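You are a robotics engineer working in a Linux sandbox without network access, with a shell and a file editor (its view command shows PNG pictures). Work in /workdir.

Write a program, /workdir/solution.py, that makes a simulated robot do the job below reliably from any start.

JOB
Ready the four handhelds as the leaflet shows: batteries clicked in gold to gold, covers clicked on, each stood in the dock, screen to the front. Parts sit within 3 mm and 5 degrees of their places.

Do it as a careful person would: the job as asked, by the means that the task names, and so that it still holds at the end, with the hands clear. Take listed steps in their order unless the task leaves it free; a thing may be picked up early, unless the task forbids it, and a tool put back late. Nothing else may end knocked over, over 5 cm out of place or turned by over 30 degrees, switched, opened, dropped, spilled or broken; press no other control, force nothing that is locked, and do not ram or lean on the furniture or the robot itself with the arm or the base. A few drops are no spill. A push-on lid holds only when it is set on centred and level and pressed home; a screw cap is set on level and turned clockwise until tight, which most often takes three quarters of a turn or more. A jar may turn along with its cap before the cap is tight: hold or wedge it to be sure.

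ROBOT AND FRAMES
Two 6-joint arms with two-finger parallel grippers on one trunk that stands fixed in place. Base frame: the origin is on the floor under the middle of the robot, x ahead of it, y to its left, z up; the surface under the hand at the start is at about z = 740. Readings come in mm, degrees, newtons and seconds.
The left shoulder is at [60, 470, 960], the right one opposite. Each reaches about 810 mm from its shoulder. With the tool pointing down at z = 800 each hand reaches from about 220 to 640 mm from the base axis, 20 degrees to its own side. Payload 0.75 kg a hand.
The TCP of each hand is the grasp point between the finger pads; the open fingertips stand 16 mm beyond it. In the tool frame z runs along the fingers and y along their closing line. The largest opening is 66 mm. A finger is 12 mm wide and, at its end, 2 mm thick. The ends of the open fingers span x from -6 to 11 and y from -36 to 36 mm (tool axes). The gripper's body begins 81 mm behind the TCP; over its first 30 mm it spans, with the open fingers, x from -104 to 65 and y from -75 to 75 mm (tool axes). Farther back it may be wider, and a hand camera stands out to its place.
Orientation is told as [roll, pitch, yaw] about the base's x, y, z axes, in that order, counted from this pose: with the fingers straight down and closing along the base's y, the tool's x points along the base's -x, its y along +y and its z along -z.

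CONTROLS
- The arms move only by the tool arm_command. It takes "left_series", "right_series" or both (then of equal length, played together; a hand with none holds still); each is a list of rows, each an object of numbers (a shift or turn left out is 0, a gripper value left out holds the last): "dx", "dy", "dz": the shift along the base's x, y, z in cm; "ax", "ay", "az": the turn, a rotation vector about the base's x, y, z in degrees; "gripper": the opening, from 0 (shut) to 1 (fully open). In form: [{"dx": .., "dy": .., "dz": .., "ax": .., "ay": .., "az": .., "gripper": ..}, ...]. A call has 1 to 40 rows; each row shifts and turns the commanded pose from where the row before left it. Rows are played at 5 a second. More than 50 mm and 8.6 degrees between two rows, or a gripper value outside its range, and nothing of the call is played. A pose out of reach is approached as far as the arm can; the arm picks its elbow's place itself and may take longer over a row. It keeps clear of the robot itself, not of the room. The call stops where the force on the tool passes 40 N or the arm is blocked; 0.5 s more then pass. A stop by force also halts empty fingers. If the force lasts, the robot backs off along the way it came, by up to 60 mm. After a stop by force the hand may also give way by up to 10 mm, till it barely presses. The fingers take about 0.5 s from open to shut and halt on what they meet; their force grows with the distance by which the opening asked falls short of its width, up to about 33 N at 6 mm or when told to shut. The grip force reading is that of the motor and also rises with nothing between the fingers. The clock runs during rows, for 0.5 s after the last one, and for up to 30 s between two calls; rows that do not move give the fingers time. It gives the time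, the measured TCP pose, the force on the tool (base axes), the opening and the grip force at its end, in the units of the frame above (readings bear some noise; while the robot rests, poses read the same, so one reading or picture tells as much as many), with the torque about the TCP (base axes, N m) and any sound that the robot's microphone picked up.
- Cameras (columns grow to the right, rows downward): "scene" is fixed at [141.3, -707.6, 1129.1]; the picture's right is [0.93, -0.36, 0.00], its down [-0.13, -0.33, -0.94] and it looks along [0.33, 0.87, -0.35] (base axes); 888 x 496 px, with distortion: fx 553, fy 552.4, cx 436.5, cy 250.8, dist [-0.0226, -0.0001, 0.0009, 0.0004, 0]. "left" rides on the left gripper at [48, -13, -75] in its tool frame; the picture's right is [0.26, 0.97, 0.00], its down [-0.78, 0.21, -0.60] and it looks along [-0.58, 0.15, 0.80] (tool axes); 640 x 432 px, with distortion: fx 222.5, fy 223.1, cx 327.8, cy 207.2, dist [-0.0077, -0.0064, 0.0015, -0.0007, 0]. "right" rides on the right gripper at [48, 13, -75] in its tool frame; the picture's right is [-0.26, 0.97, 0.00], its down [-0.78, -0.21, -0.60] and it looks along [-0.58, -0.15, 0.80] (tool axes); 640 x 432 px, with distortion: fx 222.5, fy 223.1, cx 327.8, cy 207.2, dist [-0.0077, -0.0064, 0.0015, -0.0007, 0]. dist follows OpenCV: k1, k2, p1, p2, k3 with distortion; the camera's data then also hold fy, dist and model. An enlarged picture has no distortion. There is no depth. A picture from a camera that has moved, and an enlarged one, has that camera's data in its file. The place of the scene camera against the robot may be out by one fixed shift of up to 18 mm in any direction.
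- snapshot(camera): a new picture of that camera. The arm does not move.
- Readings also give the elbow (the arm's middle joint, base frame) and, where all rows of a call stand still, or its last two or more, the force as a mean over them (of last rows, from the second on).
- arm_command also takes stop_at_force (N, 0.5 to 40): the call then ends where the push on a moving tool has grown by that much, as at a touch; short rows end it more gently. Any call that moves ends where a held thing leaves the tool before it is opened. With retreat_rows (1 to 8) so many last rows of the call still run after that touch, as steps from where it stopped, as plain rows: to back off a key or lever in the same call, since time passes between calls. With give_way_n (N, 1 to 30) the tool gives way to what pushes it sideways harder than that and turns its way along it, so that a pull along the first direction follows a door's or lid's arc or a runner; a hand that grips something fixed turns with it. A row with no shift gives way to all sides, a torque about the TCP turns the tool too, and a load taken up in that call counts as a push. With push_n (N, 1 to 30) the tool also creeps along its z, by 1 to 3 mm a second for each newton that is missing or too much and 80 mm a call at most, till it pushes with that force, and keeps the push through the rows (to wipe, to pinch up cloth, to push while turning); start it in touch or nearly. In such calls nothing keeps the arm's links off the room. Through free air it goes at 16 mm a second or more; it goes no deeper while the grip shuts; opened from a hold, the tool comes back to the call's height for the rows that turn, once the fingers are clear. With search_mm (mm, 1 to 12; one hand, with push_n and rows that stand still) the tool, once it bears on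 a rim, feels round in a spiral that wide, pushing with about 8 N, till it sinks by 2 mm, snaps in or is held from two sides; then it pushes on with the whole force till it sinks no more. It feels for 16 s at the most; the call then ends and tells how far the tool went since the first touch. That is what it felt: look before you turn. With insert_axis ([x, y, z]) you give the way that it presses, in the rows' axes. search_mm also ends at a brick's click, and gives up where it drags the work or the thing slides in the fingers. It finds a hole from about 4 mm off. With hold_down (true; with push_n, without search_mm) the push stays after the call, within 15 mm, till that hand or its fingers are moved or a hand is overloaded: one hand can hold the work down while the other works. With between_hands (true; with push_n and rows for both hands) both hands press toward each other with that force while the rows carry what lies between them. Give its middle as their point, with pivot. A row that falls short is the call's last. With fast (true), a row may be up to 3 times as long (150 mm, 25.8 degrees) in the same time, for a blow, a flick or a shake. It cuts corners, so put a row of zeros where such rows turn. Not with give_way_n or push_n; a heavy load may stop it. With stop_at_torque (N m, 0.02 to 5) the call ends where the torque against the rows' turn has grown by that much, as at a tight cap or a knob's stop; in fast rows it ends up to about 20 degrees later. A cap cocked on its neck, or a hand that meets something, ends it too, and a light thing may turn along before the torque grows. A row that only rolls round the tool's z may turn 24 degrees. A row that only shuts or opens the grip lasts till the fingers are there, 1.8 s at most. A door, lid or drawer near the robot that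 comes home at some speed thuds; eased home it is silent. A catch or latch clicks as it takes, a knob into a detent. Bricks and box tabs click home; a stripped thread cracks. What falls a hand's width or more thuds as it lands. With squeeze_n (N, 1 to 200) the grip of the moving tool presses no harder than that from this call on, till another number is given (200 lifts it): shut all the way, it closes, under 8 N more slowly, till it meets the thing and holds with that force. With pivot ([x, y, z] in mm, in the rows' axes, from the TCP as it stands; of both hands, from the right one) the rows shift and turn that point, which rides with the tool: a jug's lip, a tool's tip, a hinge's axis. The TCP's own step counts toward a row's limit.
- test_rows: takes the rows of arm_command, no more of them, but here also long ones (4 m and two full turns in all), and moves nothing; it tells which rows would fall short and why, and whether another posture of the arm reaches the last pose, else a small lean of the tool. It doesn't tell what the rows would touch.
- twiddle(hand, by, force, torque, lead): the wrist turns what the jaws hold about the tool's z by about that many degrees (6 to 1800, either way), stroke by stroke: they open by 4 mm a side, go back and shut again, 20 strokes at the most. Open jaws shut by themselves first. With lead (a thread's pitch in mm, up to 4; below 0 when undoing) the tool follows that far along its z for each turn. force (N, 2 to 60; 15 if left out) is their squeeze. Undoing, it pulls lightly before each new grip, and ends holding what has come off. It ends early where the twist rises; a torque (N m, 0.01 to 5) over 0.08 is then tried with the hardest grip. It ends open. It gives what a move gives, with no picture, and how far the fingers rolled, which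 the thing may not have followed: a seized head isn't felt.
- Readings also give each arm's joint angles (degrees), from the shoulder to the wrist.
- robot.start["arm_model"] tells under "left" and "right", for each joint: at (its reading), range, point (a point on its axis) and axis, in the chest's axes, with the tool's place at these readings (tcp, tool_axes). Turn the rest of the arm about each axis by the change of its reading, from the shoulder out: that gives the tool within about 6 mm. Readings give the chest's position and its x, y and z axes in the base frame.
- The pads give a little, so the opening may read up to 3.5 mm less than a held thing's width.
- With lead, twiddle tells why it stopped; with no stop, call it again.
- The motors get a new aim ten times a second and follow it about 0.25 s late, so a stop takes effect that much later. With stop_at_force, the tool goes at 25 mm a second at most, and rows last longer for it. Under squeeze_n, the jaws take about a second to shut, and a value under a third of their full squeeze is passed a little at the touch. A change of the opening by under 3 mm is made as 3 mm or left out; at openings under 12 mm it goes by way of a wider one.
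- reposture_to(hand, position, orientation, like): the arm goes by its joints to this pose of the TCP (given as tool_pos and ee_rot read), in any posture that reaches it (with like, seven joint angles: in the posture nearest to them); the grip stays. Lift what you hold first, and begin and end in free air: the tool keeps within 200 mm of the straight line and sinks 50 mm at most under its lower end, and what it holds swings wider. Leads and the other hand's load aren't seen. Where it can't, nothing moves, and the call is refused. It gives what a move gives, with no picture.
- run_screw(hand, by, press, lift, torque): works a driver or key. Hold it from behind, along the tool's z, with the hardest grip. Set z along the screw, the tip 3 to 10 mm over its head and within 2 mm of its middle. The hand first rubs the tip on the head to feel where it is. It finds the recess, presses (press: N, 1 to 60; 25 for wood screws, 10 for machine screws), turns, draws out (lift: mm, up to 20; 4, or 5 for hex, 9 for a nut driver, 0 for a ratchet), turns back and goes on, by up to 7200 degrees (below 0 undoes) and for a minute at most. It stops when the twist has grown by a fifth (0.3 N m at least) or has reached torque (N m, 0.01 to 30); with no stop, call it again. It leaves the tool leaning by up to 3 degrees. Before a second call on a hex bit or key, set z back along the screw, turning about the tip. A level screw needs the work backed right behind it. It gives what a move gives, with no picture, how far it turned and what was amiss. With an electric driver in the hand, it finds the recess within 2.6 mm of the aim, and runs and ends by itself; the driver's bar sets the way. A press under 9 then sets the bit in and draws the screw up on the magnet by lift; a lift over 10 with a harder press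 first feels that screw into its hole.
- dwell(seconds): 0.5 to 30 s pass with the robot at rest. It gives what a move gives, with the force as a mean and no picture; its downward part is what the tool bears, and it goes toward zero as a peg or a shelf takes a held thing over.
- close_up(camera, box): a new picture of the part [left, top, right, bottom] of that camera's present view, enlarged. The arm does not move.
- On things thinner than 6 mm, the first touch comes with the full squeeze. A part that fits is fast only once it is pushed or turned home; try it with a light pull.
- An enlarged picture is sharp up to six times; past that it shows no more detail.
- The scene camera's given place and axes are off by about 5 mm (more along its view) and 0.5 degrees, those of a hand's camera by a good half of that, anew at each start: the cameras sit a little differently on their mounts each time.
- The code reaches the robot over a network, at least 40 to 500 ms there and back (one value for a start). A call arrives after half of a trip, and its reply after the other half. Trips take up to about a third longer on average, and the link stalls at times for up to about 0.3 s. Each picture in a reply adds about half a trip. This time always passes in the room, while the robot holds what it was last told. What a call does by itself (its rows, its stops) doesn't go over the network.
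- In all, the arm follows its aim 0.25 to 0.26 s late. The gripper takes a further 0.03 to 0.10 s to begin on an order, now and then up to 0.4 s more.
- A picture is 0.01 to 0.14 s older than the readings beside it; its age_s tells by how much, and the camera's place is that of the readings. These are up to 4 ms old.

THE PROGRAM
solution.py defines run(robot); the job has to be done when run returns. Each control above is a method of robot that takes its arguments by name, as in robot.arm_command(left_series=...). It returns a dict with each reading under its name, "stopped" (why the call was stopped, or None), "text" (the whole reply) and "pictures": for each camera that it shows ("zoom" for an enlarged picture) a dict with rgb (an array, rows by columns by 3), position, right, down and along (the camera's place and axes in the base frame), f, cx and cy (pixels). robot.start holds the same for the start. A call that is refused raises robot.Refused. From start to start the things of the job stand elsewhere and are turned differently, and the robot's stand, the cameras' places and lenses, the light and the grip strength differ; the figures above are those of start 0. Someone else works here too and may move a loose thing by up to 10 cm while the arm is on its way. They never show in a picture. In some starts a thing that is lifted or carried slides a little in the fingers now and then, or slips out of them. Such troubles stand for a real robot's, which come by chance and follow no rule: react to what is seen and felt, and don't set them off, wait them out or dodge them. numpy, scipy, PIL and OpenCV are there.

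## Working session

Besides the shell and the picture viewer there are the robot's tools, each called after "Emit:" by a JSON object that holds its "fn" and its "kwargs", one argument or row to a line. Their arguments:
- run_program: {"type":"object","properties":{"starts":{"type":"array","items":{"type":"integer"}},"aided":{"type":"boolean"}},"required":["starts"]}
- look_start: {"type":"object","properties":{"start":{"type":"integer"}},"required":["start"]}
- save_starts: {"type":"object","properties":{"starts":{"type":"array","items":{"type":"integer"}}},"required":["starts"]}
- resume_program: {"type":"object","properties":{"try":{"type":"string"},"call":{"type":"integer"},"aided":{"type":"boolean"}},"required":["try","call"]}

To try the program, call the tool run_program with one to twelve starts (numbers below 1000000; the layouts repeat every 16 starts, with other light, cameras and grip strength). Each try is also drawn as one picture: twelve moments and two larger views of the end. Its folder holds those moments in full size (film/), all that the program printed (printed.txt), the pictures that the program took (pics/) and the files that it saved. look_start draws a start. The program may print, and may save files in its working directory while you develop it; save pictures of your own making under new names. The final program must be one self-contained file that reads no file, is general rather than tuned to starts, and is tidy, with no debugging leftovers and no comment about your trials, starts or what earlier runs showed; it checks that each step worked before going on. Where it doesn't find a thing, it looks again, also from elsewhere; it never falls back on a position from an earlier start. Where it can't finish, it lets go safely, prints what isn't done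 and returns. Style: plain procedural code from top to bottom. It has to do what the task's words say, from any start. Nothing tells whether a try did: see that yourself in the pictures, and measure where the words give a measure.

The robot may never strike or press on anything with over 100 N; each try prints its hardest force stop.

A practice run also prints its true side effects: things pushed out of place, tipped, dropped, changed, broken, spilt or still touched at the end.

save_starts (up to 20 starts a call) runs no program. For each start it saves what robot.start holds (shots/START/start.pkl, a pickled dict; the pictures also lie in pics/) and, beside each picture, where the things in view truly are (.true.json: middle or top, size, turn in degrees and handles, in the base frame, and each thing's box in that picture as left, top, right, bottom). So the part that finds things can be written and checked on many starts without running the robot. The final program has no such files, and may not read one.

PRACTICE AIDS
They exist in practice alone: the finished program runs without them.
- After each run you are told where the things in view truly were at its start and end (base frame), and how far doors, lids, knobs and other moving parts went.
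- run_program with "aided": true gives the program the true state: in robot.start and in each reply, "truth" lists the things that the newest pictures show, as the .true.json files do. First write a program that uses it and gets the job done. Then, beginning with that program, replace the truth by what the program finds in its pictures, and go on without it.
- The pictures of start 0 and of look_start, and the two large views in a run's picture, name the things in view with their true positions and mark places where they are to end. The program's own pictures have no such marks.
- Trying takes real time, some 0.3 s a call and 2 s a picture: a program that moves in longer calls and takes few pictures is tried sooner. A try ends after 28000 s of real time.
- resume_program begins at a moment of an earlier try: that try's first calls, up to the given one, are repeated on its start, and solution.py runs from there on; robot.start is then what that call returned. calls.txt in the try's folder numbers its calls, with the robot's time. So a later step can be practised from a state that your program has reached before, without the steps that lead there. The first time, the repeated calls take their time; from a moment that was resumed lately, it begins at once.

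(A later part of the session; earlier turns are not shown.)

Emit:
{"fn": "run_program", "kwargs": {
  "starts": [864000,864001,864002,864003,864004,864005,864006,864007]
}}

```text
start 864000: the program ran to its end; ended at 1295 s after 951 calls; force stops 0; side effects: none; picture: runs/071_start864000/film.png
truly, at the start (base frame, mm): charging dock middle [588.0, 170.0, 771.0], turned 107.0 degrees; handheld middle [389.0, 276.0, 750.0], turned -90.0 degrees; handheld middle [365.0, 189.0, 750.0], turned -98.0 degrees; handheld middle [373.0, 78.0, 750.0], turned -81.0 degrees; handheld middle [351.0, -26.0, 750.0], turned -80.0 degrees; battery middle [681.0, 438.0, 747.0], turned -147.0 degrees; battery cover middle [340.0, -123.0, 746.0], turned 48.0 degrees; battery middle [568.0, 600.0, 747.0], turned 7.0 degrees; battery cover middle [356.0, -265.0, 746.0], turned -53.0 degrees; battery middle [402.0, 398.0, 747.0], turned -84.0 degrees; battery cover middle [504.0, -151.0, 746.0], turned -159.0 degrees; battery middle [356.0, 622.0, 747.0], turned 168.0 degrees; battery cover middle [598.0, -190.0, 746.0], turned -91.0 degrees
truly, at the end (base frame, mm): charging dock middle [588.0, 170.0, 771.0], turned 107.0 degrees; handheld middle [534.0, 290.0, 838.0], turned -73.0 degrees; handheld middle [560.0, 207.0, 838.0], turned -73.0 degrees; handheld middle [587.0, 123.0, 838.0], turned -73.0 degrees; handheld middle [613.0, 40.0, 838.0], turned -73.0 degrees; battery middle [574.0, 119.0, 841.0], turned -72.0 degrees; battery cover middle [517.0, 285.0, 840.0], turned 107.0 degrees; battery cover middle [544.0, 201.0, 840.0], turned 108.0 degrees; battery middle [548.0, 203.0, 841.0], turned -73.0 degrees; battery cover middle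 [596.0, 35.0, 840.0], turned 108.0 degrees; battery middle [521.0, 287.0, 841.0], turned -72.0 degrees; battery cover middle [570.0, 117.0, 840.0], turned 108.0 degrees

start 864001: the program ran to its end; ended at 1269 s after 999 calls; force stops 0; side effects: none; picture: runs/071_start864001/film.png
truly, at the start (base frame, mm): charging dock middle [492.0, -13.0, 771.0], turned -98.0 degrees; handheld middle [283.0, 168.0, 750.0], turned -82.0 degrees; handheld middle [268.0, 69.0, 750.0], turned -97.0 degrees; handheld middle [267.0, -26.0, 750.0], turned -99.0 degrees; handheld middle [310.0, -139.0, 750.0], turned -91.0 degrees; battery middle [468.0, 310.0, 747.0], turned -147.0 degrees; battery cover middle [229.0, -252.0, 746.0], turned -73.0 degrees; battery middle [244.0, 254.0, 747.0], turned 115.0 degrees; battery cover middle [252.0, -338.0, 746.0], turned -74.0 degrees; battery middle [284.0, 331.0, 747.0], turned 124.0 degrees; battery cover middle [348.0, -226.0, 746.0], turned -89.0 degrees; battery middle [274.0, 429.0, 747.0], turned -49.0 degrees; battery cover middle [487.0, -328.0, 746.0], turned 40.0 degrees; leaflet middle [731.0, 87.0, 873.0], turned -78.0 degrees
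truly, at the end (base frame, mm): charging dock middle [492.0, -13.0, 771.0], turned -98.0 degrees; handheld middle [489.0, -147.0, 838.0], turned 82.0 degrees; handheld middle [501.0, -59.0, 838.0], turned 82.0 degrees; handheld middle [513.0, 29.0, 838.0], turned 82.0 degrees; handheld middle [524.0, 115.0, 838.0], turned 82.0 degrees; battery middle [526.0, 27.0, 841.0], turned 82.0 degrees; battery cover middle [506.0, -149.0, 840.0], turned -98.0 degrees; battery middle [502.0, -149.0, 841.0], turned 82.0 degrees; battery middle [537.0, 113.0, 841.0], turned 82.0 degrees; battery cover middle [518.0, -61.0, 840.0], turned -98.0 degrees; battery middle [514.0, -60.0, 841.0], turned 82.0 degrees; battery cover middle [530.0, 27.0, 840.0], turned 82.0 degrees
Looking the table over again: the left hand was stopped: stopped in row 1 (left hand): the held thing left the tool; the commanded pose is now the measured one.

start 864002: the program ran to its end; ended at 1305 s after 1048 calls; force stops 0; side effects: none; picture: runs/071_start864002/film.png
truly, at the start (base frame, mm): charging dock middle [557.0, 74.0, 771.0], turned -105.0 degrees; handheld middle [312.0, 230.0, 750.0], turned -82.0 degrees; handheld middle [296.0, 121.0, 750.0], turned -97.0 degrees; handheld middle [316.0, 12.0, 750.0], turned -88.0 degrees; handheld middle [313.0, -87.0, 750.0], turned -75.0 degrees; battery middle [335.0, 373.0, 747.0], turned -39.0 degrees; battery cover middle [298.0, -198.0, 746.0], turned 151.0 degrees; battery middle [454.0, 377.0, 747.0], turned -169.0 degrees; battery cover middle [415.0, -373.0, 746.0], turned -97.0 degrees; battery middle [546.0, 374.0, 747.0], turned 61.0 degrees; battery cover middle [532.0, -185.0, 746.0], turned -54.0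 degrees; battery middle [374.0, 520.0, 747.0], turned 91.0 degrees; battery cover middle [392.0, -266.0, 746.0], turned -100.0 degrees
truly, at the end (base frame, mm): charging dock middle [557.0, 74.0, 771.0], turned -105.0 degrees; handheld middle [537.0, -58.0, 838.0], turned 75.0 degrees; handheld middle [606.0, 197.0, 838.0], turned 75.0 degrees; handheld middle [560.0, 27.0, 838.0], turned 75.0 degrees; handheld middle [583.0, 112.0, 838.0], turned 75.0 degrees; battery middle [596.0, 109.0, 841.0], turned 75.0 degrees; battery cover middle [623.0, 192.0, 840.0], turned 75.0 degrees; battery middle [573.0, 23.0, 841.0], turned 75.0 degrees; battery cover middle [600.0, 108.0, 840.0], turned -105.0 degrees; battery middle [619.0, 193.0, 841.0], turned 75.0 degrees; battery cover middle [577.0, 22.0, 840.0], turned -105.0 degrees; battery middle [549.0, -62.0, 841.0], turned 75.0 degrees; battery cover middle [553.0, -63.0, 840.0], turned -105.0 degrees
Looking the table over again: the cover is not where it was.

start 864003: the program ran to its end; ended at 1174 s after 959 calls; force stops 0; side effects: none; picture: runs/071_start864003/film.png
truly, at the start (base frame, mm): charging dock middle [534.0, -3.0, 771.0], turned -93.0 degrees; handheld middle [306.0, 141.0, 750.0], turned -61.0 degrees; handheld middle [339.0, 21.0, 750.0], turned -96.0 degrees; handheld middle [322.0, -69.0, 750.0], turned -87.0 degrees; handheld middle [354.0, -158.0, 750.0], turned 87.0 degrees; battery middle [283.0, 270.0, 747.0], turned 81.0 degrees; battery cover middle [269.0, -293.0, 746.0], turned 106.0 degrees; battery middle [345.0, 492.0, 747.0], turned -159.0 degrees; battery cover middle [340.0, -395.0, 746.0], turned -75.0 degrees; battery middle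 [559.0, 463.0, 747.0], turned 93.0 degrees; battery cover middle [522.0, -251.0, 746.0], turned -77.0 degrees; battery middle [429.0, 273.0, 747.0], turned 137.0 degrees; battery cover middle [431.0, -325.0, 746.0], turned -84.0 degrees; leaflet middle [743.0, -56.0, 873.0], turned -94.0 degrees
truly, at the end (base frame, mm): charging dock middle [534.0, -3.0, 771.0], turned -93.0 degrees; handheld middle [542.0, -136.0, 838.0], turned 87.0 degrees; handheld middle [547.0, -49.0, 838.0], turned 87.0 degrees; handheld middle [552.0, 40.0, 838.0], turned 87.0 degrees; handheld middle [557.0, 128.0, 838.0], turned 87.0 degrees; battery middle [565.0, 39.0, 841.0], turned 87.0 degrees; battery cover middle [564.0, -50.0, 840.0], turned 86.0 degrees; battery middle [555.0, -136.0, 841.0], turned 87.0 degrees; battery cover middle [559.0, -137.0, 840.0], turned -93.0 degrees; battery middle [560.0, -49.0, 841.0], turned 87.0 degrees; battery cover middle [569.0, 39.0, 840.0], turned -93.0 degrees; battery middle [570.0, 127.0, 841.0], turned 87.0 degrees; battery cover middle [575.0, 127.0, 840.0], turned -93.0 degrees

start 864004: the program ran to its end; ended at 1262 s after 1137 calls; force stops 0; side effects: none; picture: runs/071_start864004/film.png
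truly, at the start (base frame, mm): charging dock middle [507.0, 63.0, 771.0], turned -77.0 degrees; handheld middle [291.0, 213.0, 750.0], turned -91.0 degrees; handheld middle [277.0, 121.0, 750.0], turned -83.0 degrees; handheld middle [291.0, 37.0, 750.0], turned -88.0 degrees; handheld middle [281.0, -106.0, 750.0], turned -86.0 degrees; battery middle [285.0, 326.0, 747.0], turned -128.0 degrees; battery cover middle [273.0, -211.0, 746.0], turned -87.0 degrees; battery middle [463.0, 433.0, 747.0], turned -112.0 degrees; battery cover middle [397.0, -365.0, 746.0], turned -116.0 degrees; battery middle [512.0, 310.0, 747.0], turned 67.0 degrees; battery cover middle [414.0, -188.0, 746.0], turned -113.0 degrees; battery middle [244.0, 508.0, 747.0], turned 144.0 degrees; battery cover middle [389.0, -285.0, 746.0], turned -90.0 degrees; leaflet middle [764.0, 101.0, 873.0], turned -87.0 degrees
truly, at the end (base frame, mm): charging dock middle [507.0, 63.0, 771.0], turned -77.0 degrees; handheld middle [551.0, -63.0, 838.0], turned 103.0 degrees; handheld middle [492.0, 195.0, 838.0], turned 103.0 degrees; handheld middle [531.0, 23.0, 838.0], turned 103.0 degrees; handheld middle [511.0, 109.0, 838.0], turned 103.0 degrees; battery middle [544.0, 26.0, 841.0], turned 103.0 degrees; battery cover middle [548.0, 27.0, 840.0], turned -77.0 degrees; battery middle [564.0, -60.0, 841.0], turned 103.0 degrees; battery cover middle [508.0, 199.0, 840.0], turned -77.0 degrees; battery middle [504.0, 198.0, 841.0], turned 103.0 degrees; battery cover middle [528.0, 113.0, 840.0], turned -77.0 degrees; battery middle [524.0, 112.0, 841.0], turned 103.0 degrees; battery cover middle [568.0, -59.0, 840.0], turned -77.0 degrees
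Looking the table over again: the battery is not where it was.

start 864005: the program ran to its end; ended at 1263 s after 1106 calls; force stops 0; side effects: none; picture: runs/071_start864005/film.png
truly, at the start (base frame, mm): charging dock middle [560.0, 0.0, 771.0], turned -86.0 degrees; handheld middle [359.0, 168.0, 750.0], turned -88.0 degrees; handheld middle [304.0, 86.0, 750.0], turned -86.0 degrees; handheld middle [313.0, -15.0, 750.0], turned -106.0 degrees; handheld middle [320.0, -112.0, 750.0], turned -94.0 degrees; battery middle [407.0, 264.0, 747.0], turned -5.0 degrees; battery cover middle [278.0, -249.0, 746.0], turned -70.0 degrees; battery middle [544.0, 346.0, 747.0], turned -151.0 degrees; battery cover middle [335.0, -364.0, 746.0], turned -99.0 degrees; battery middle [289.0, 343.0, 747.0], turned 77.0 degrees; battery cover middle [432.0, -207.0, 746.0], turned -164.0 degrees; battery middle [391.0, 497.0, 747.0], turned -179.0 degrees; battery cover middle [434.0, -355.0, 746.0], turned -75.0 degrees
truly, at the end (base frame, mm): charging dock middle [560.0, 0.0, 771.0], turned -86.0 degrees; handheld middle [586.0, -131.0, 838.0], turned 94.0 degrees; handheld middle [579.0, -44.0, 838.0], turned 94.0 degrees; handheld middle [572.0, 45.0, 838.0], turned 94.0 degrees; handheld middle [565.0, 132.0, 838.0], turned 94.0 degrees; battery middle [585.0, 46.0, 841.0], turned 94.0 degrees; battery cover middle [583.0, 134.0, 840.0], turned 94.0 degrees; battery middle [592.0, -43.0, 841.0], turned 94.0 degrees; battery cover middle [589.0, 46.0, 840.0], turned -85.0 degrees; battery middle [578.0, 133.0, 841.0], turned 94.0 degrees; battery cover middle [603.0, -130.0, 840.0], turned -85.0 degrees; battery middle [599.0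, -130.0, 841.0], turned 94.0 degrees; battery cover middle [596.0, -42.0, 840.0], turned 94.0 degrees
Looking the table over again: the battery is not where it was.
Looking the table over again: the left hand was stopped: stopped in row 7 (left hand): the held thing left the tool; the commanded pose is now the measured one.

start 864006: the program ran to its end; ended at 1307 s after 948 calls; force stops 0; side effects: none; picture: runs/071_start864006/film.png
truly, at the start (base frame, mm): charging dock middle [544.0, 43.0, 771.0], turned -103.0 degrees; handheld middle [329.0, 202.0, 750.0], turned -112.0 degrees; handheld middle [305.0, 56.0, 750.0], turned -89.0 degrees; handheld middle [348.0, -35.0, 750.0], turned -91.0 degrees; handheld middle [346.0, -112.0, 750.0], turned -91.0 degrees; battery middle [256.0, 326.0, 747.0], turned 13.0 degrees; battery cover middle [283.0, -225.0, 746.0], turned 94.0 degrees; battery middle [421.0, 497.0, 747.0], turned -75.0 degrees; battery cover middle [312.0, -324.0, 746.0], turned -75.0 degrees; battery middle [633.0, 302.0, 747.0], turned 84.0 degrees; battery cover middle [377.0, -218.0, 746.0], turned -94.0 degrees; battery middle [369.0, 329.0, 747.0], turned -180.0 degrees; battery cover middle [478.0, -209.0, 746.0], turned -56.0 degrees
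truly, at the end (base frame, mm): charging dock middle [544.0, 43.0, 771.0], turned -103.0 degrees; handheld middle [549.0, -2.0, 838.0], turned 77.0 degrees; handheld middle [529.0, -89.0, 838.0], turned 77.0 degrees; handheld middle [589.0, 168.0, 838.0], turned 77.0 degrees; handheld middle [569.0, 83.0, 838.0], turned 77.0 degrees; battery middle [602.0, 165.0, 841.0], turned 77.0 degrees; battery cover middle [546.0, -93.0, 840.0], turned 77.0 degrees; battery middle [542.0, -92.0, 841.0], turned 77.0 degrees; battery cover middle [606.0, 164.0, 840.0], turned -103.0 degrees; battery middle [562.0, -6.0, 841.0], turned 77.0 degrees; battery cover middle [586.0, 79.0, 840.0], turned -103.0 degrees; battery middle [582.0, 80.0, 841.0], turned 77.0 degrees; battery cover middle [566.0, -6.0, 840.0], turned -103.0 degrees

start 864007: the program ran to its end; ended at 1341 s after 1038 calls; force stops 0; side effects: none; picture: runs/071_start864007/film.png
truly, at the start (base frame, mm): charging dock middle [536.0, 6.0, 771.0], turned -103.0 degrees; handheld middle [299.0, 143.0, 750.0], turned -85.0 degrees; handheld middle [325.0, 11.0, 750.0], turned -95.0 degrees; handheld middle [317.0, -70.0, 750.0], turned -90.0 degrees; handheld middle [328.0, -156.0, 750.0], turned -96.0 degrees; battery middle [526.0, 388.0, 747.0], turned -149.0 degrees; battery cover middle [300.0, -296.0, 746.0], turned -99.0 degrees; battery middle [299.0, 361.0, 747.0], turned 27.0 degrees; battery cover middle [316.0, -422.0, 746.0], turned -63.0 degrees; battery middle [438.0, 264.0, 747.0], turned 129.0 degrees; battery cover middle [560.0, -255.0, 746.0], turned -96.0 degrees; battery middle [322.0, 213.0, 747.0], turned 83.0 degrees; battery cover middle [555.0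, -391.0, 746.0], turned -91.0 degrees
truly, at the end (base frame, mm): charging dock middle [536.0, 6.0, 771.0], turned -103.0 degrees; handheld middle [521.0, -126.0, 838.0], turned 77.0 degrees; handheld middle [541.0, -40.0, 838.0], turned 77.0 degrees; handheld middle [580.0, 131.0, 838.0], turned 77.0 degrees; handheld middle [560.0, 46.0, 838.0], turned 77.0 degrees; battery cover middle [597.0, 127.0, 840.0], turned -103.0 degrees; battery middle [534.0, -129.0, 841.0], turned 77.0 degrees; battery cover middle [558.0, -44.0, 840.0], turned -103.0 degrees; battery middle [573.0, 43.0, 841.0], turned 77.0 degrees; battery cover middle [538.0, -130.0, 840.0], turned -103.0 degrees; battery middle [593.0, 128.0, 841.0], turned 77.0 degrees
Looking the table over again: the left hand did not get hold of the battery.
```

```bash
cd /workdir; python3 dev/ends.py 071; cat dev/ends.py; cat dev/dockviews.py
```

```text
"""end views of several tries in one picture: ends.py prefix"""
import sys,glob,cv2,numpy as np
ims=[]
for f in sorted(glob.glob('/workdir/runs/%s_*/film.png'%sys.argv[1])):
    im=cv2.imread(f); t=im[410:590,960:1280]
    g=sorted(glob.glob(f[:-4]+'/11*'))
    t=cv2.imread(g[0])[21:378] if g else t
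    t=cv2.resize(t,(640,358),interpolation=cv2.INTER_CUBIC); cv2.putText(t,f.split('/')[-2],(5,345),0,0.7,(0,0,255),2); ims.append(t)
while len(ims)%3: ims.append(0*ims[0])
cv2.imwrite('/workdir/dev/ends_%s.png'%sys.argv[1],np.vstack([np.hstack(ims[i:i+3]) for i in range(0,len(ims),3)]))
"""the views of the dock in the last survey of the tries"""
import sys,glob,os,cv2,numpy as np
rows=[]
for f in sys.argv[1:]:
    fs=sorted(glob.glob('/workdir/runs/%s/pics/*_zoom.png'%f),key=lambda f:int(os.path.basename(f).split('_')[0]))[-14:]
    r=[cv2.resize(cv2.imread(fs[i]),(480,286),interpolation=cv2.INTER_AREA) for i in (2,5,12,9)]
    cv2.putText(r[0],f,(5,25),0,0.8,(0,0,255),2); rows.append(np.hstack(r))
cv2.imwrite('/workdir/dev/dockviews.png',np.vstack(rows))
```

View /workdir/dev/ends_071.png

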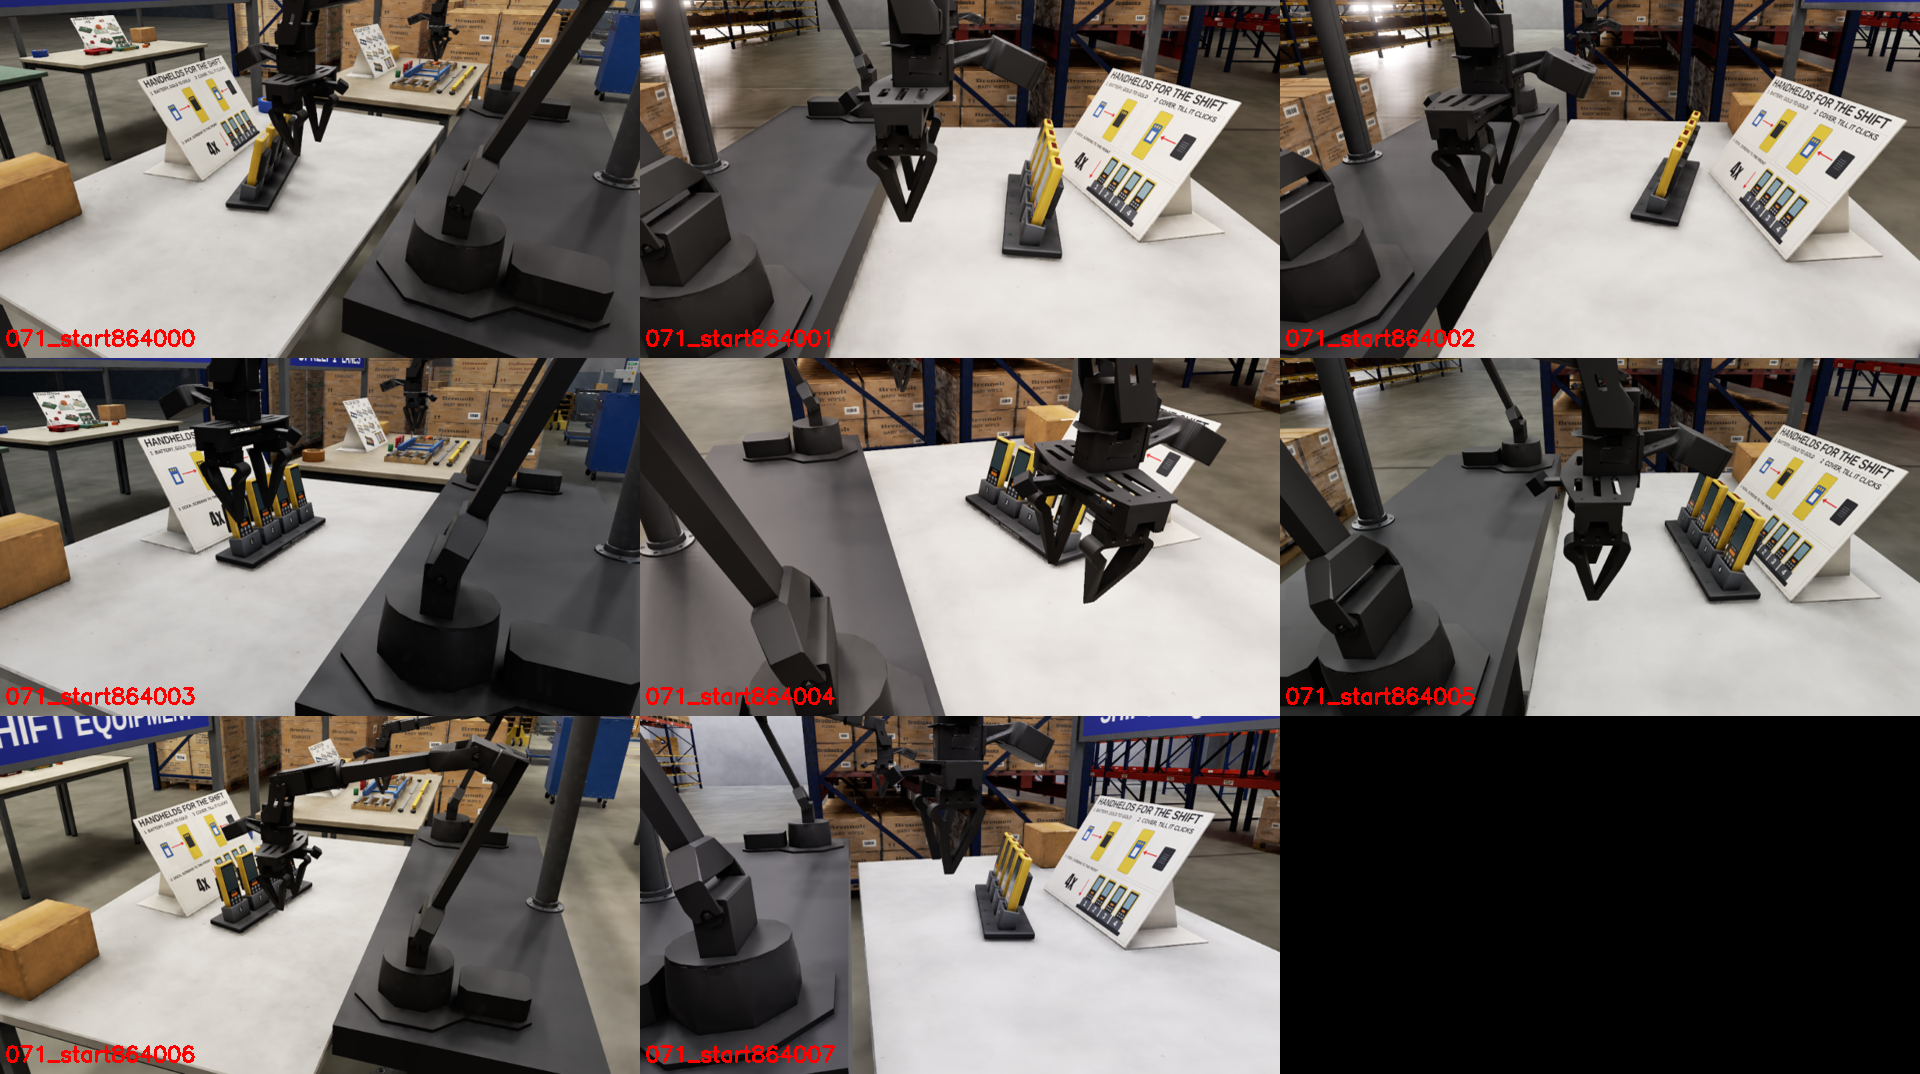

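```bash
cd /workdir; cat dev/before.py; python3 dev/before.py 071_start864007 071_start864001 071_start864005; ls runs/071_start864007; cat src/3_motion.py
```

```text
"""the close-ups right before each later survey of the tries: before.py folder..."""
import sys,glob,os,json,cv2,numpy as np
rows=[]
for f in sys.argv[1:]:
    fs=sorted(glob.glob('/workdir/runs/%s/pics/*_zoom.png'%f),key=lambda f:int(os.path.basename(f).split('_')[0]))
    cs=[l.split() for l in open('/workdir/runs/%s/calls.txt'%f) if 'close_up' in l][-len(fs):]
    js=[json.load(open(x[:-4]+'.json')) for x in fs]
    sv=[abs(j['f']-js[0]['f'])<12 and abs(j['cy']-js[0]['cy'])<25 and cv2.imread(x).shape==cv2.imread(fs[0]).shape for j,x in zip(js,fs)]
    st=[i for i in range(1,len(fs)-5) if all(sv[i:i+5]) and not sv[i-1]]
    print(f,[cs[i][1] for i in st])
    for i in st[:-1]:
        r=[]
        for k in range(i-5,i):
            im=cv2.resize(cv2.imread(fs[k]),(380,256),interpolation=cv2.INTER_AREA); cv2.putText(im,'%s #%s %ss'%(f[-3:],cs[k][0],cs[k][1]),(5,20),0,0.6,(0,0,255),2); r.append(im)
        rows.append(np.hstack(r))
cv2.imwrite('/workdir/dev/before.png',np.vstack(rows))
071_start864007 ['200.7', '1274.3']
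071_start864001 ['270.6', '1202.4']
071_start864005 ['110.9', '344.8', '1202.1']
calls.txt
film
film.png
pics
printed.txt
solution.py
# ---------------------------------------------------------------- moving

ROW_KEYS = ("dx", "dy", "dz", "ax", "ay", "az")
DROOP = np.radians([0, 0.19, 0.13, 0, 0, 0])      # per N m: how far a joint rests from its command
GIVE = np.radians([0.25, 0.25, 0.25, 0.5, 0.5, 0.5])   # per N m: how far a joint yields to a push
STICK = 0.25 * DEG                                # how far the command leads before the first joint begins to move
UP = np.array([0, 0, 1.0])
OPEN = 66.0
DECK = (frame(-13, 0, 736), np.array([400, 1400, 200.0]))     # the robot's own base, with the margin that it keeps

# The gripper's body, its camera, its lever and the wrist, in the tool frame.
BODY_BOXES = [(frame(-18, 0, -116), np.array([172, 150, 70])), (frame(50, 0, -80), np.array([36, 60, 30])),
              (frame(-82, 0, -143), np.array([84, 60, 64])), (frame(0, 0, -200), np.array([80, 80, 80]))]
BODY = np.concatenate([box_points(at, size, 30) for at, size in BODY_BOXES])


def hand_points(width):
    """Points on the hand's surface in the tool frame: the fingers first."""
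    sections = np.array([finger_sections(width, side) for side in (-1, 1)])
    between = [sections[:, :-1] + share * np.diff(sections, axis=1) for share in (0, 0.25, 0.5, 0.75)]
    return np.r_[np.reshape(between, (-1, 3)), BODY]


def obstacles(*ignored):
    return [DECK] + [box for thing in THINGS if not any(thing is other for other in ignored) for box in boxes_of(thing)]


def leaflet_zone():
    """The space behind the dock in which the leaflet stands."""
    feet = [frame(base["pose"][0, 3] + 110, base["pose"][1, 3], TABLE, pitch=15) for base in things("dock")]
    return [(foot @ frame(100, 0, 140), np.array([200, 640, 280])) for foot in feet]


def gap_between(points, boxes, result=200.0):
    """The least distance of the points from the boxes, unless the given result is less."""
    low, high = points.min(0), points.max(0)
    for at, size in boxes:
        if np.linalg.norm(np.clip(at[:3, 3], low, high) - at[:3, 3]) < np.linalg.norm(size) / 2 + result:
            beyond = np.abs((points - at[:3, 3]) @ at[:3, :3]) - size / 2
            gaps = np.linalg.norm(np.maximum(beyond, 0), axis=1) + np.minimum(beyond.max(1), 0)
            result = min(result, gaps.min())
    return result


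def clearance(points, boxes):
    return gap_between(points, boxes, points[:, 2].min() - TABLE)


def moving_points(hand):
    """The hand and what it holds, in the tool frame."""
    arm = ARMS[hand]
    load = boxes_of(arm["held"], inv(arm["grasp"])) if arm["held"] else []
    return np.concatenate([hand_points(arm["width"])] + [box_points(at, size, 20) for at, size in load])


def clearance_now(hand):
    return clearance(apply(tool_now(hand), moving_points(hand)), obstacles(ARMS[hand]["held"]))


def note_pop():
    """A catch has let go: that of the part being fitted, or else the outer one of the handheld at the fingertips."""
    for arm in ARMS.values():
        arm["clicked"] = False
    tips = np.array([tool_now(hand)[:3, 3] for hand in ARMS])
    nearest = min(THINGS, key=lambda thing: gap_between(tips, boxes_of(thing)), default=None)
    if nearest and nearest["parts"]:
        CLICKED.remove(nearest["parts"][-1])
        nearest["parts"] = nearest["parts"][:-1]


def note(reply):
    """Takes in the readings and sounds of a reply; a held thing goes with its hand."""
    take_readings(reply)
    for hand, arm in ARMS.items():
        arm["clicked"] |= "snap" in reply["text"]
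        if arm["held"]:
            arm["held"]["pose"] = tool_now(hand) @ inv(arm["grasp"])
    if "pop" in reply["text"]:
        note_pop()
    return reply


def rows_between(hand, start, end, longest):
    """Rows that take the command from one set of joint angles straight to another."""
    count = 1
    while True:
        tools = [chain(hand, q)[0] for q in np.linspace(start, end, count + 1)]
        steps = np.array([difference(b, a) for a, b in zip(tools, tools[1:])]) / np.repeat([10, DEG], 3)
        excess = max(np.linalg.norm(steps[:, :3], axis=1).max() * 10 / longest,
                     np.linalg.norm(steps[:, 3:], axis=1).max() / 8.2)
        if excess <= 1:
            return [dict(zip(ROW_KEYS, map(float, step))) for step in steps]
        count = max(count + 1, int(count * excess))


def play(robot, hand, rows):
    """Plays rows and tells why they stopped, if they did; the commands then start afresh from where the arms are."""
    for first in range(0, len(rows), 40):
        try:
            reply = note(robot.arm_command(**{hand + "_series": rows[first:first + 40]}))
        except robot.Refused as refusal:
            reply = {"stopped": f"refused: {refusal}", "text": ""}
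        if reply["stopped"] or "out of reach" in reply["text"]:
            for either in ARMS:
                ARMS[either].update(aim=aim_for(either, ARMS[either]["q"]), adrift=True)
            return reply["stopped"] or "out of reach"
    return None


def command(robot, hand, aims, longest=45):
    """Sends the command through these joint angles."""
    arm = ARMS[hand]
    aims = [arm["aim"]] + [np.clip(aim, JOINT_MIN, JOINT_MAX) for aim in aims]
    arm["aim"] = aims[-1]
    stopped = play(robot, hand, [row for a, b in zip(aims, aims[1:]) for row in rows_between(hand, a, b, longest)])
    if stopped:
        raise Mishap(f"the {hand} hand was stopped: {stopped}")


def anchor(robot, hand):
    """Gives the present aim as an absolute pose, so that the relative rows count from a known one."""
    arm = ARMS[hand]
    tool = chain(hand, arm["aim"])[0]
    r = (tool @ DOWN)[:3, :3]
    angles = np.array([np.arctan2(r[2, 1], r[2, 2]), -np.arcsin(r[2, 0]), np.arctan2(r[1, 0], r[0, 0])]) / DEG
    try:
        note(robot.reposture_to(hand=hand, position=tool[:3, 3].tolist(), orientation=angles.tolist(),
                                like=np.insert(arm["aim"] / DEG, 2, 0).tolist()))
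        arm["adrift"] = False
    except robot.Refused:
        pass


def aim_for(hand, q):
    return q - DROOP * weight_torques(hand, q)


def route(hand, goal):
    """Joint angles for the lowest way to the goal that keeps clear of everything."""
    points, other = moving_points(hand), tool_now(OTHER[hand])
    boxes = obstacles(ARMS[hand]["held"]) + [(other @ at, size) for at, size in BODY_BOXES]
    start = tool_now(hand)
    lows = [apply(tool, points)[:, 2].min() for tool in (start, goal)]
    needed = min(18, *[clearance(apply(tool, points), boxes) - 4 for tool in (start, goal)])
    best = -np.inf, None
    for height in TABLE + np.array([45, 60, 80, 105, 140, 200, 260]):
        ends = [solve(hand, raised(tool, max(0, height - low))) for tool, low in zip((start, goal), lows)]
        way = [ARMS[hand]["q"]]
        for q in np.linspace(*ends, 2 + int(np.abs(ends[1] - ends[0]).max() / (15 * DEG))):
            tool = tool_at(hand, q)
            lack = height - apply(tool, points)[:, 2].min()
            lifted = solve(hand, raised(tool, lack)) if lack > 3 else q
            way.append(lifted if np.abs(lifted - q).max() < 45 * DEG else q)
        way.append(solve(hand, goal))
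        least = min(clearance(apply(tool_at(hand, q), points), boxes)
                    for a, b in zip(way, way[1:]) for q in np.linspace(a, b, 4, endpoint=False))
        best = max(best, (least, way), key=lambda option: option[0])
        if least >= needed:
            break
    if best[0] < min(needed, 4):
        raise Mishap(f"the {hand} hand has no clear way")
    return [b for a, b in zip(best[1], best[1][1:]) if np.abs(b - a).max() > 1e-3] or best[1][-1:]


def travel(robot, hand, goal):
    """Goes through free air to within some millimetres of the goal."""
    command(robot, hand, [aim_for(hand, q) for q in route(hand, goal)])
    if ARMS[hand]["adrift"]:
        anchor(robot, hand)


def offset_from(hand, goal, back):
    """How far the tool is from the goal along the direction back, and across it."""
    error = tool_now(hand)[:3, 3] - goal[:3, 3]
    return error @ back, np.linalg.norm(np.cross(error, back))


def approach(robot, hand, goal, back, gap, stride=12.0):
    """Closes in on the goal from the direction back, up to the gap, and steers the soft arm into line on the way.

    Tells whether it got there without meeting anything.
    """
    arm = ARMS[hand]
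    for _ in range(20):
        height = offset_from(hand, goal, back)[0]
        if height < gap + 1 or arm["force"] @ back > 13:
            break
        level = solve(hand, shifted(goal, back * height))
        ahead = solve(hand, shifted(goal, back * (height - np.clip((height - gap + 2) / 2.5, 2, stride))))
        error = level - arm["q"]
        change = ahead - level + error * np.clip(offset_from(hand, goal, back)[1], 0.4, 0.75)
        aim, way = arm["aim"] + change, np.clip(change[0] / (0.15 * DEG), -1, 1)
        aim[0] = arm["q"][0] + change[0] + way * max((arm["aim"] - arm["q"])[0] * np.sign(way), STICK)
        command(robot, hand, [aim], longest=25)
    return offset_from(hand, goal, back)[0] < gap + 2.5


def slide(robot, hand, shift):
    """Takes the tool along the table by moving its command on, so that it keeps pressing down."""
    arm = ARMS[hand]
    goal = shifted(tool_now(hand), shift)
    for _ in range(3 + int(np.linalg.norm(shift) / 15)):
        left = difference(goal, tool_now(hand))[:3] * [1, 1, 0]
        if left @ unit(shift) < 3:
            break
        step = unit(left) * min(15, np.linalg.norm(left))
        command(robot, hand, [arm["aim"] + solve(hand, shifted(tool_now(hand), step)) - arm["q"]], longest=6)


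def back_off(robot, hand, shift):
    command(robot, hand, [aim_for(hand, solve(hand, shifted(tool_now(hand), shift)))], longest=15)


def press(robot, hand, back, force):
    """Goes on in short steps until something clicks or pushes back with the force.

    Once in touch, each joint is loaded by its share of a straight push, so that the work is not shoved aside.
    """
    arm = ARMS[hand]
    for _ in range(18):
        felt = arm["force"] @ back
        if arm["clicked"] or felt > force:
            break
        tool, points, axes = chain(hand, arm["q"])
        onward = solve(hand, shifted(tool_now(hand), -2.5 * back)) - arm["q"]
        harder = GIVE * (np.cross(axes, tool[:3, 3] - points) / 1000 @ (-2.8 * back))
        command(robot, hand, [arm["aim"] + onward + (harder - onward) * np.clip((felt - 3) / 4, 0, 1)])


def set_grip(robot, hand, width):
    play(robot, hand, [{"gripper": width / OPEN}, {}])


def rest_pose(hand):
    return frame(300, 480 * SIDE[hand], 1000) @ DOWN


def park(robot, hand):
    if distance(tool_now(hand), rest_pose(hand)) > 40:
        travel(robot, hand, rest_pose(hand))


def look(robot, hand, box):
    note(robot.dwell(seconds=0.5))
    return make_view(hand, robot.close_up(camera=hand, box=box)["pictures"]["zoom"])


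def look_at(robot, hand, *solids):
    """A close-up that frames these boxes."""
    f, centre = ARMS[hand]["lens"]
    corners = np.concatenate([box_points(at, size + 24, 1000) for at, size in solids])
    pixels = project({"f": f, "centre": centre}, apply(inv(tool_now(hand) @ mount(hand)), corners))
    whole = np.array([640, 432])
    low, high = np.clip(pixels.min(0), 0, whole), np.clip(pixels.max(0), 0, whole)
    size = whole * np.clip(((high - low) / whole).max(), 0.25, 1)
    corner = np.clip((low + high - size) / 2, 0, whole - size)
    return look(robot, hand, [int(v) for v in (*corner, *(corner + size))])
```

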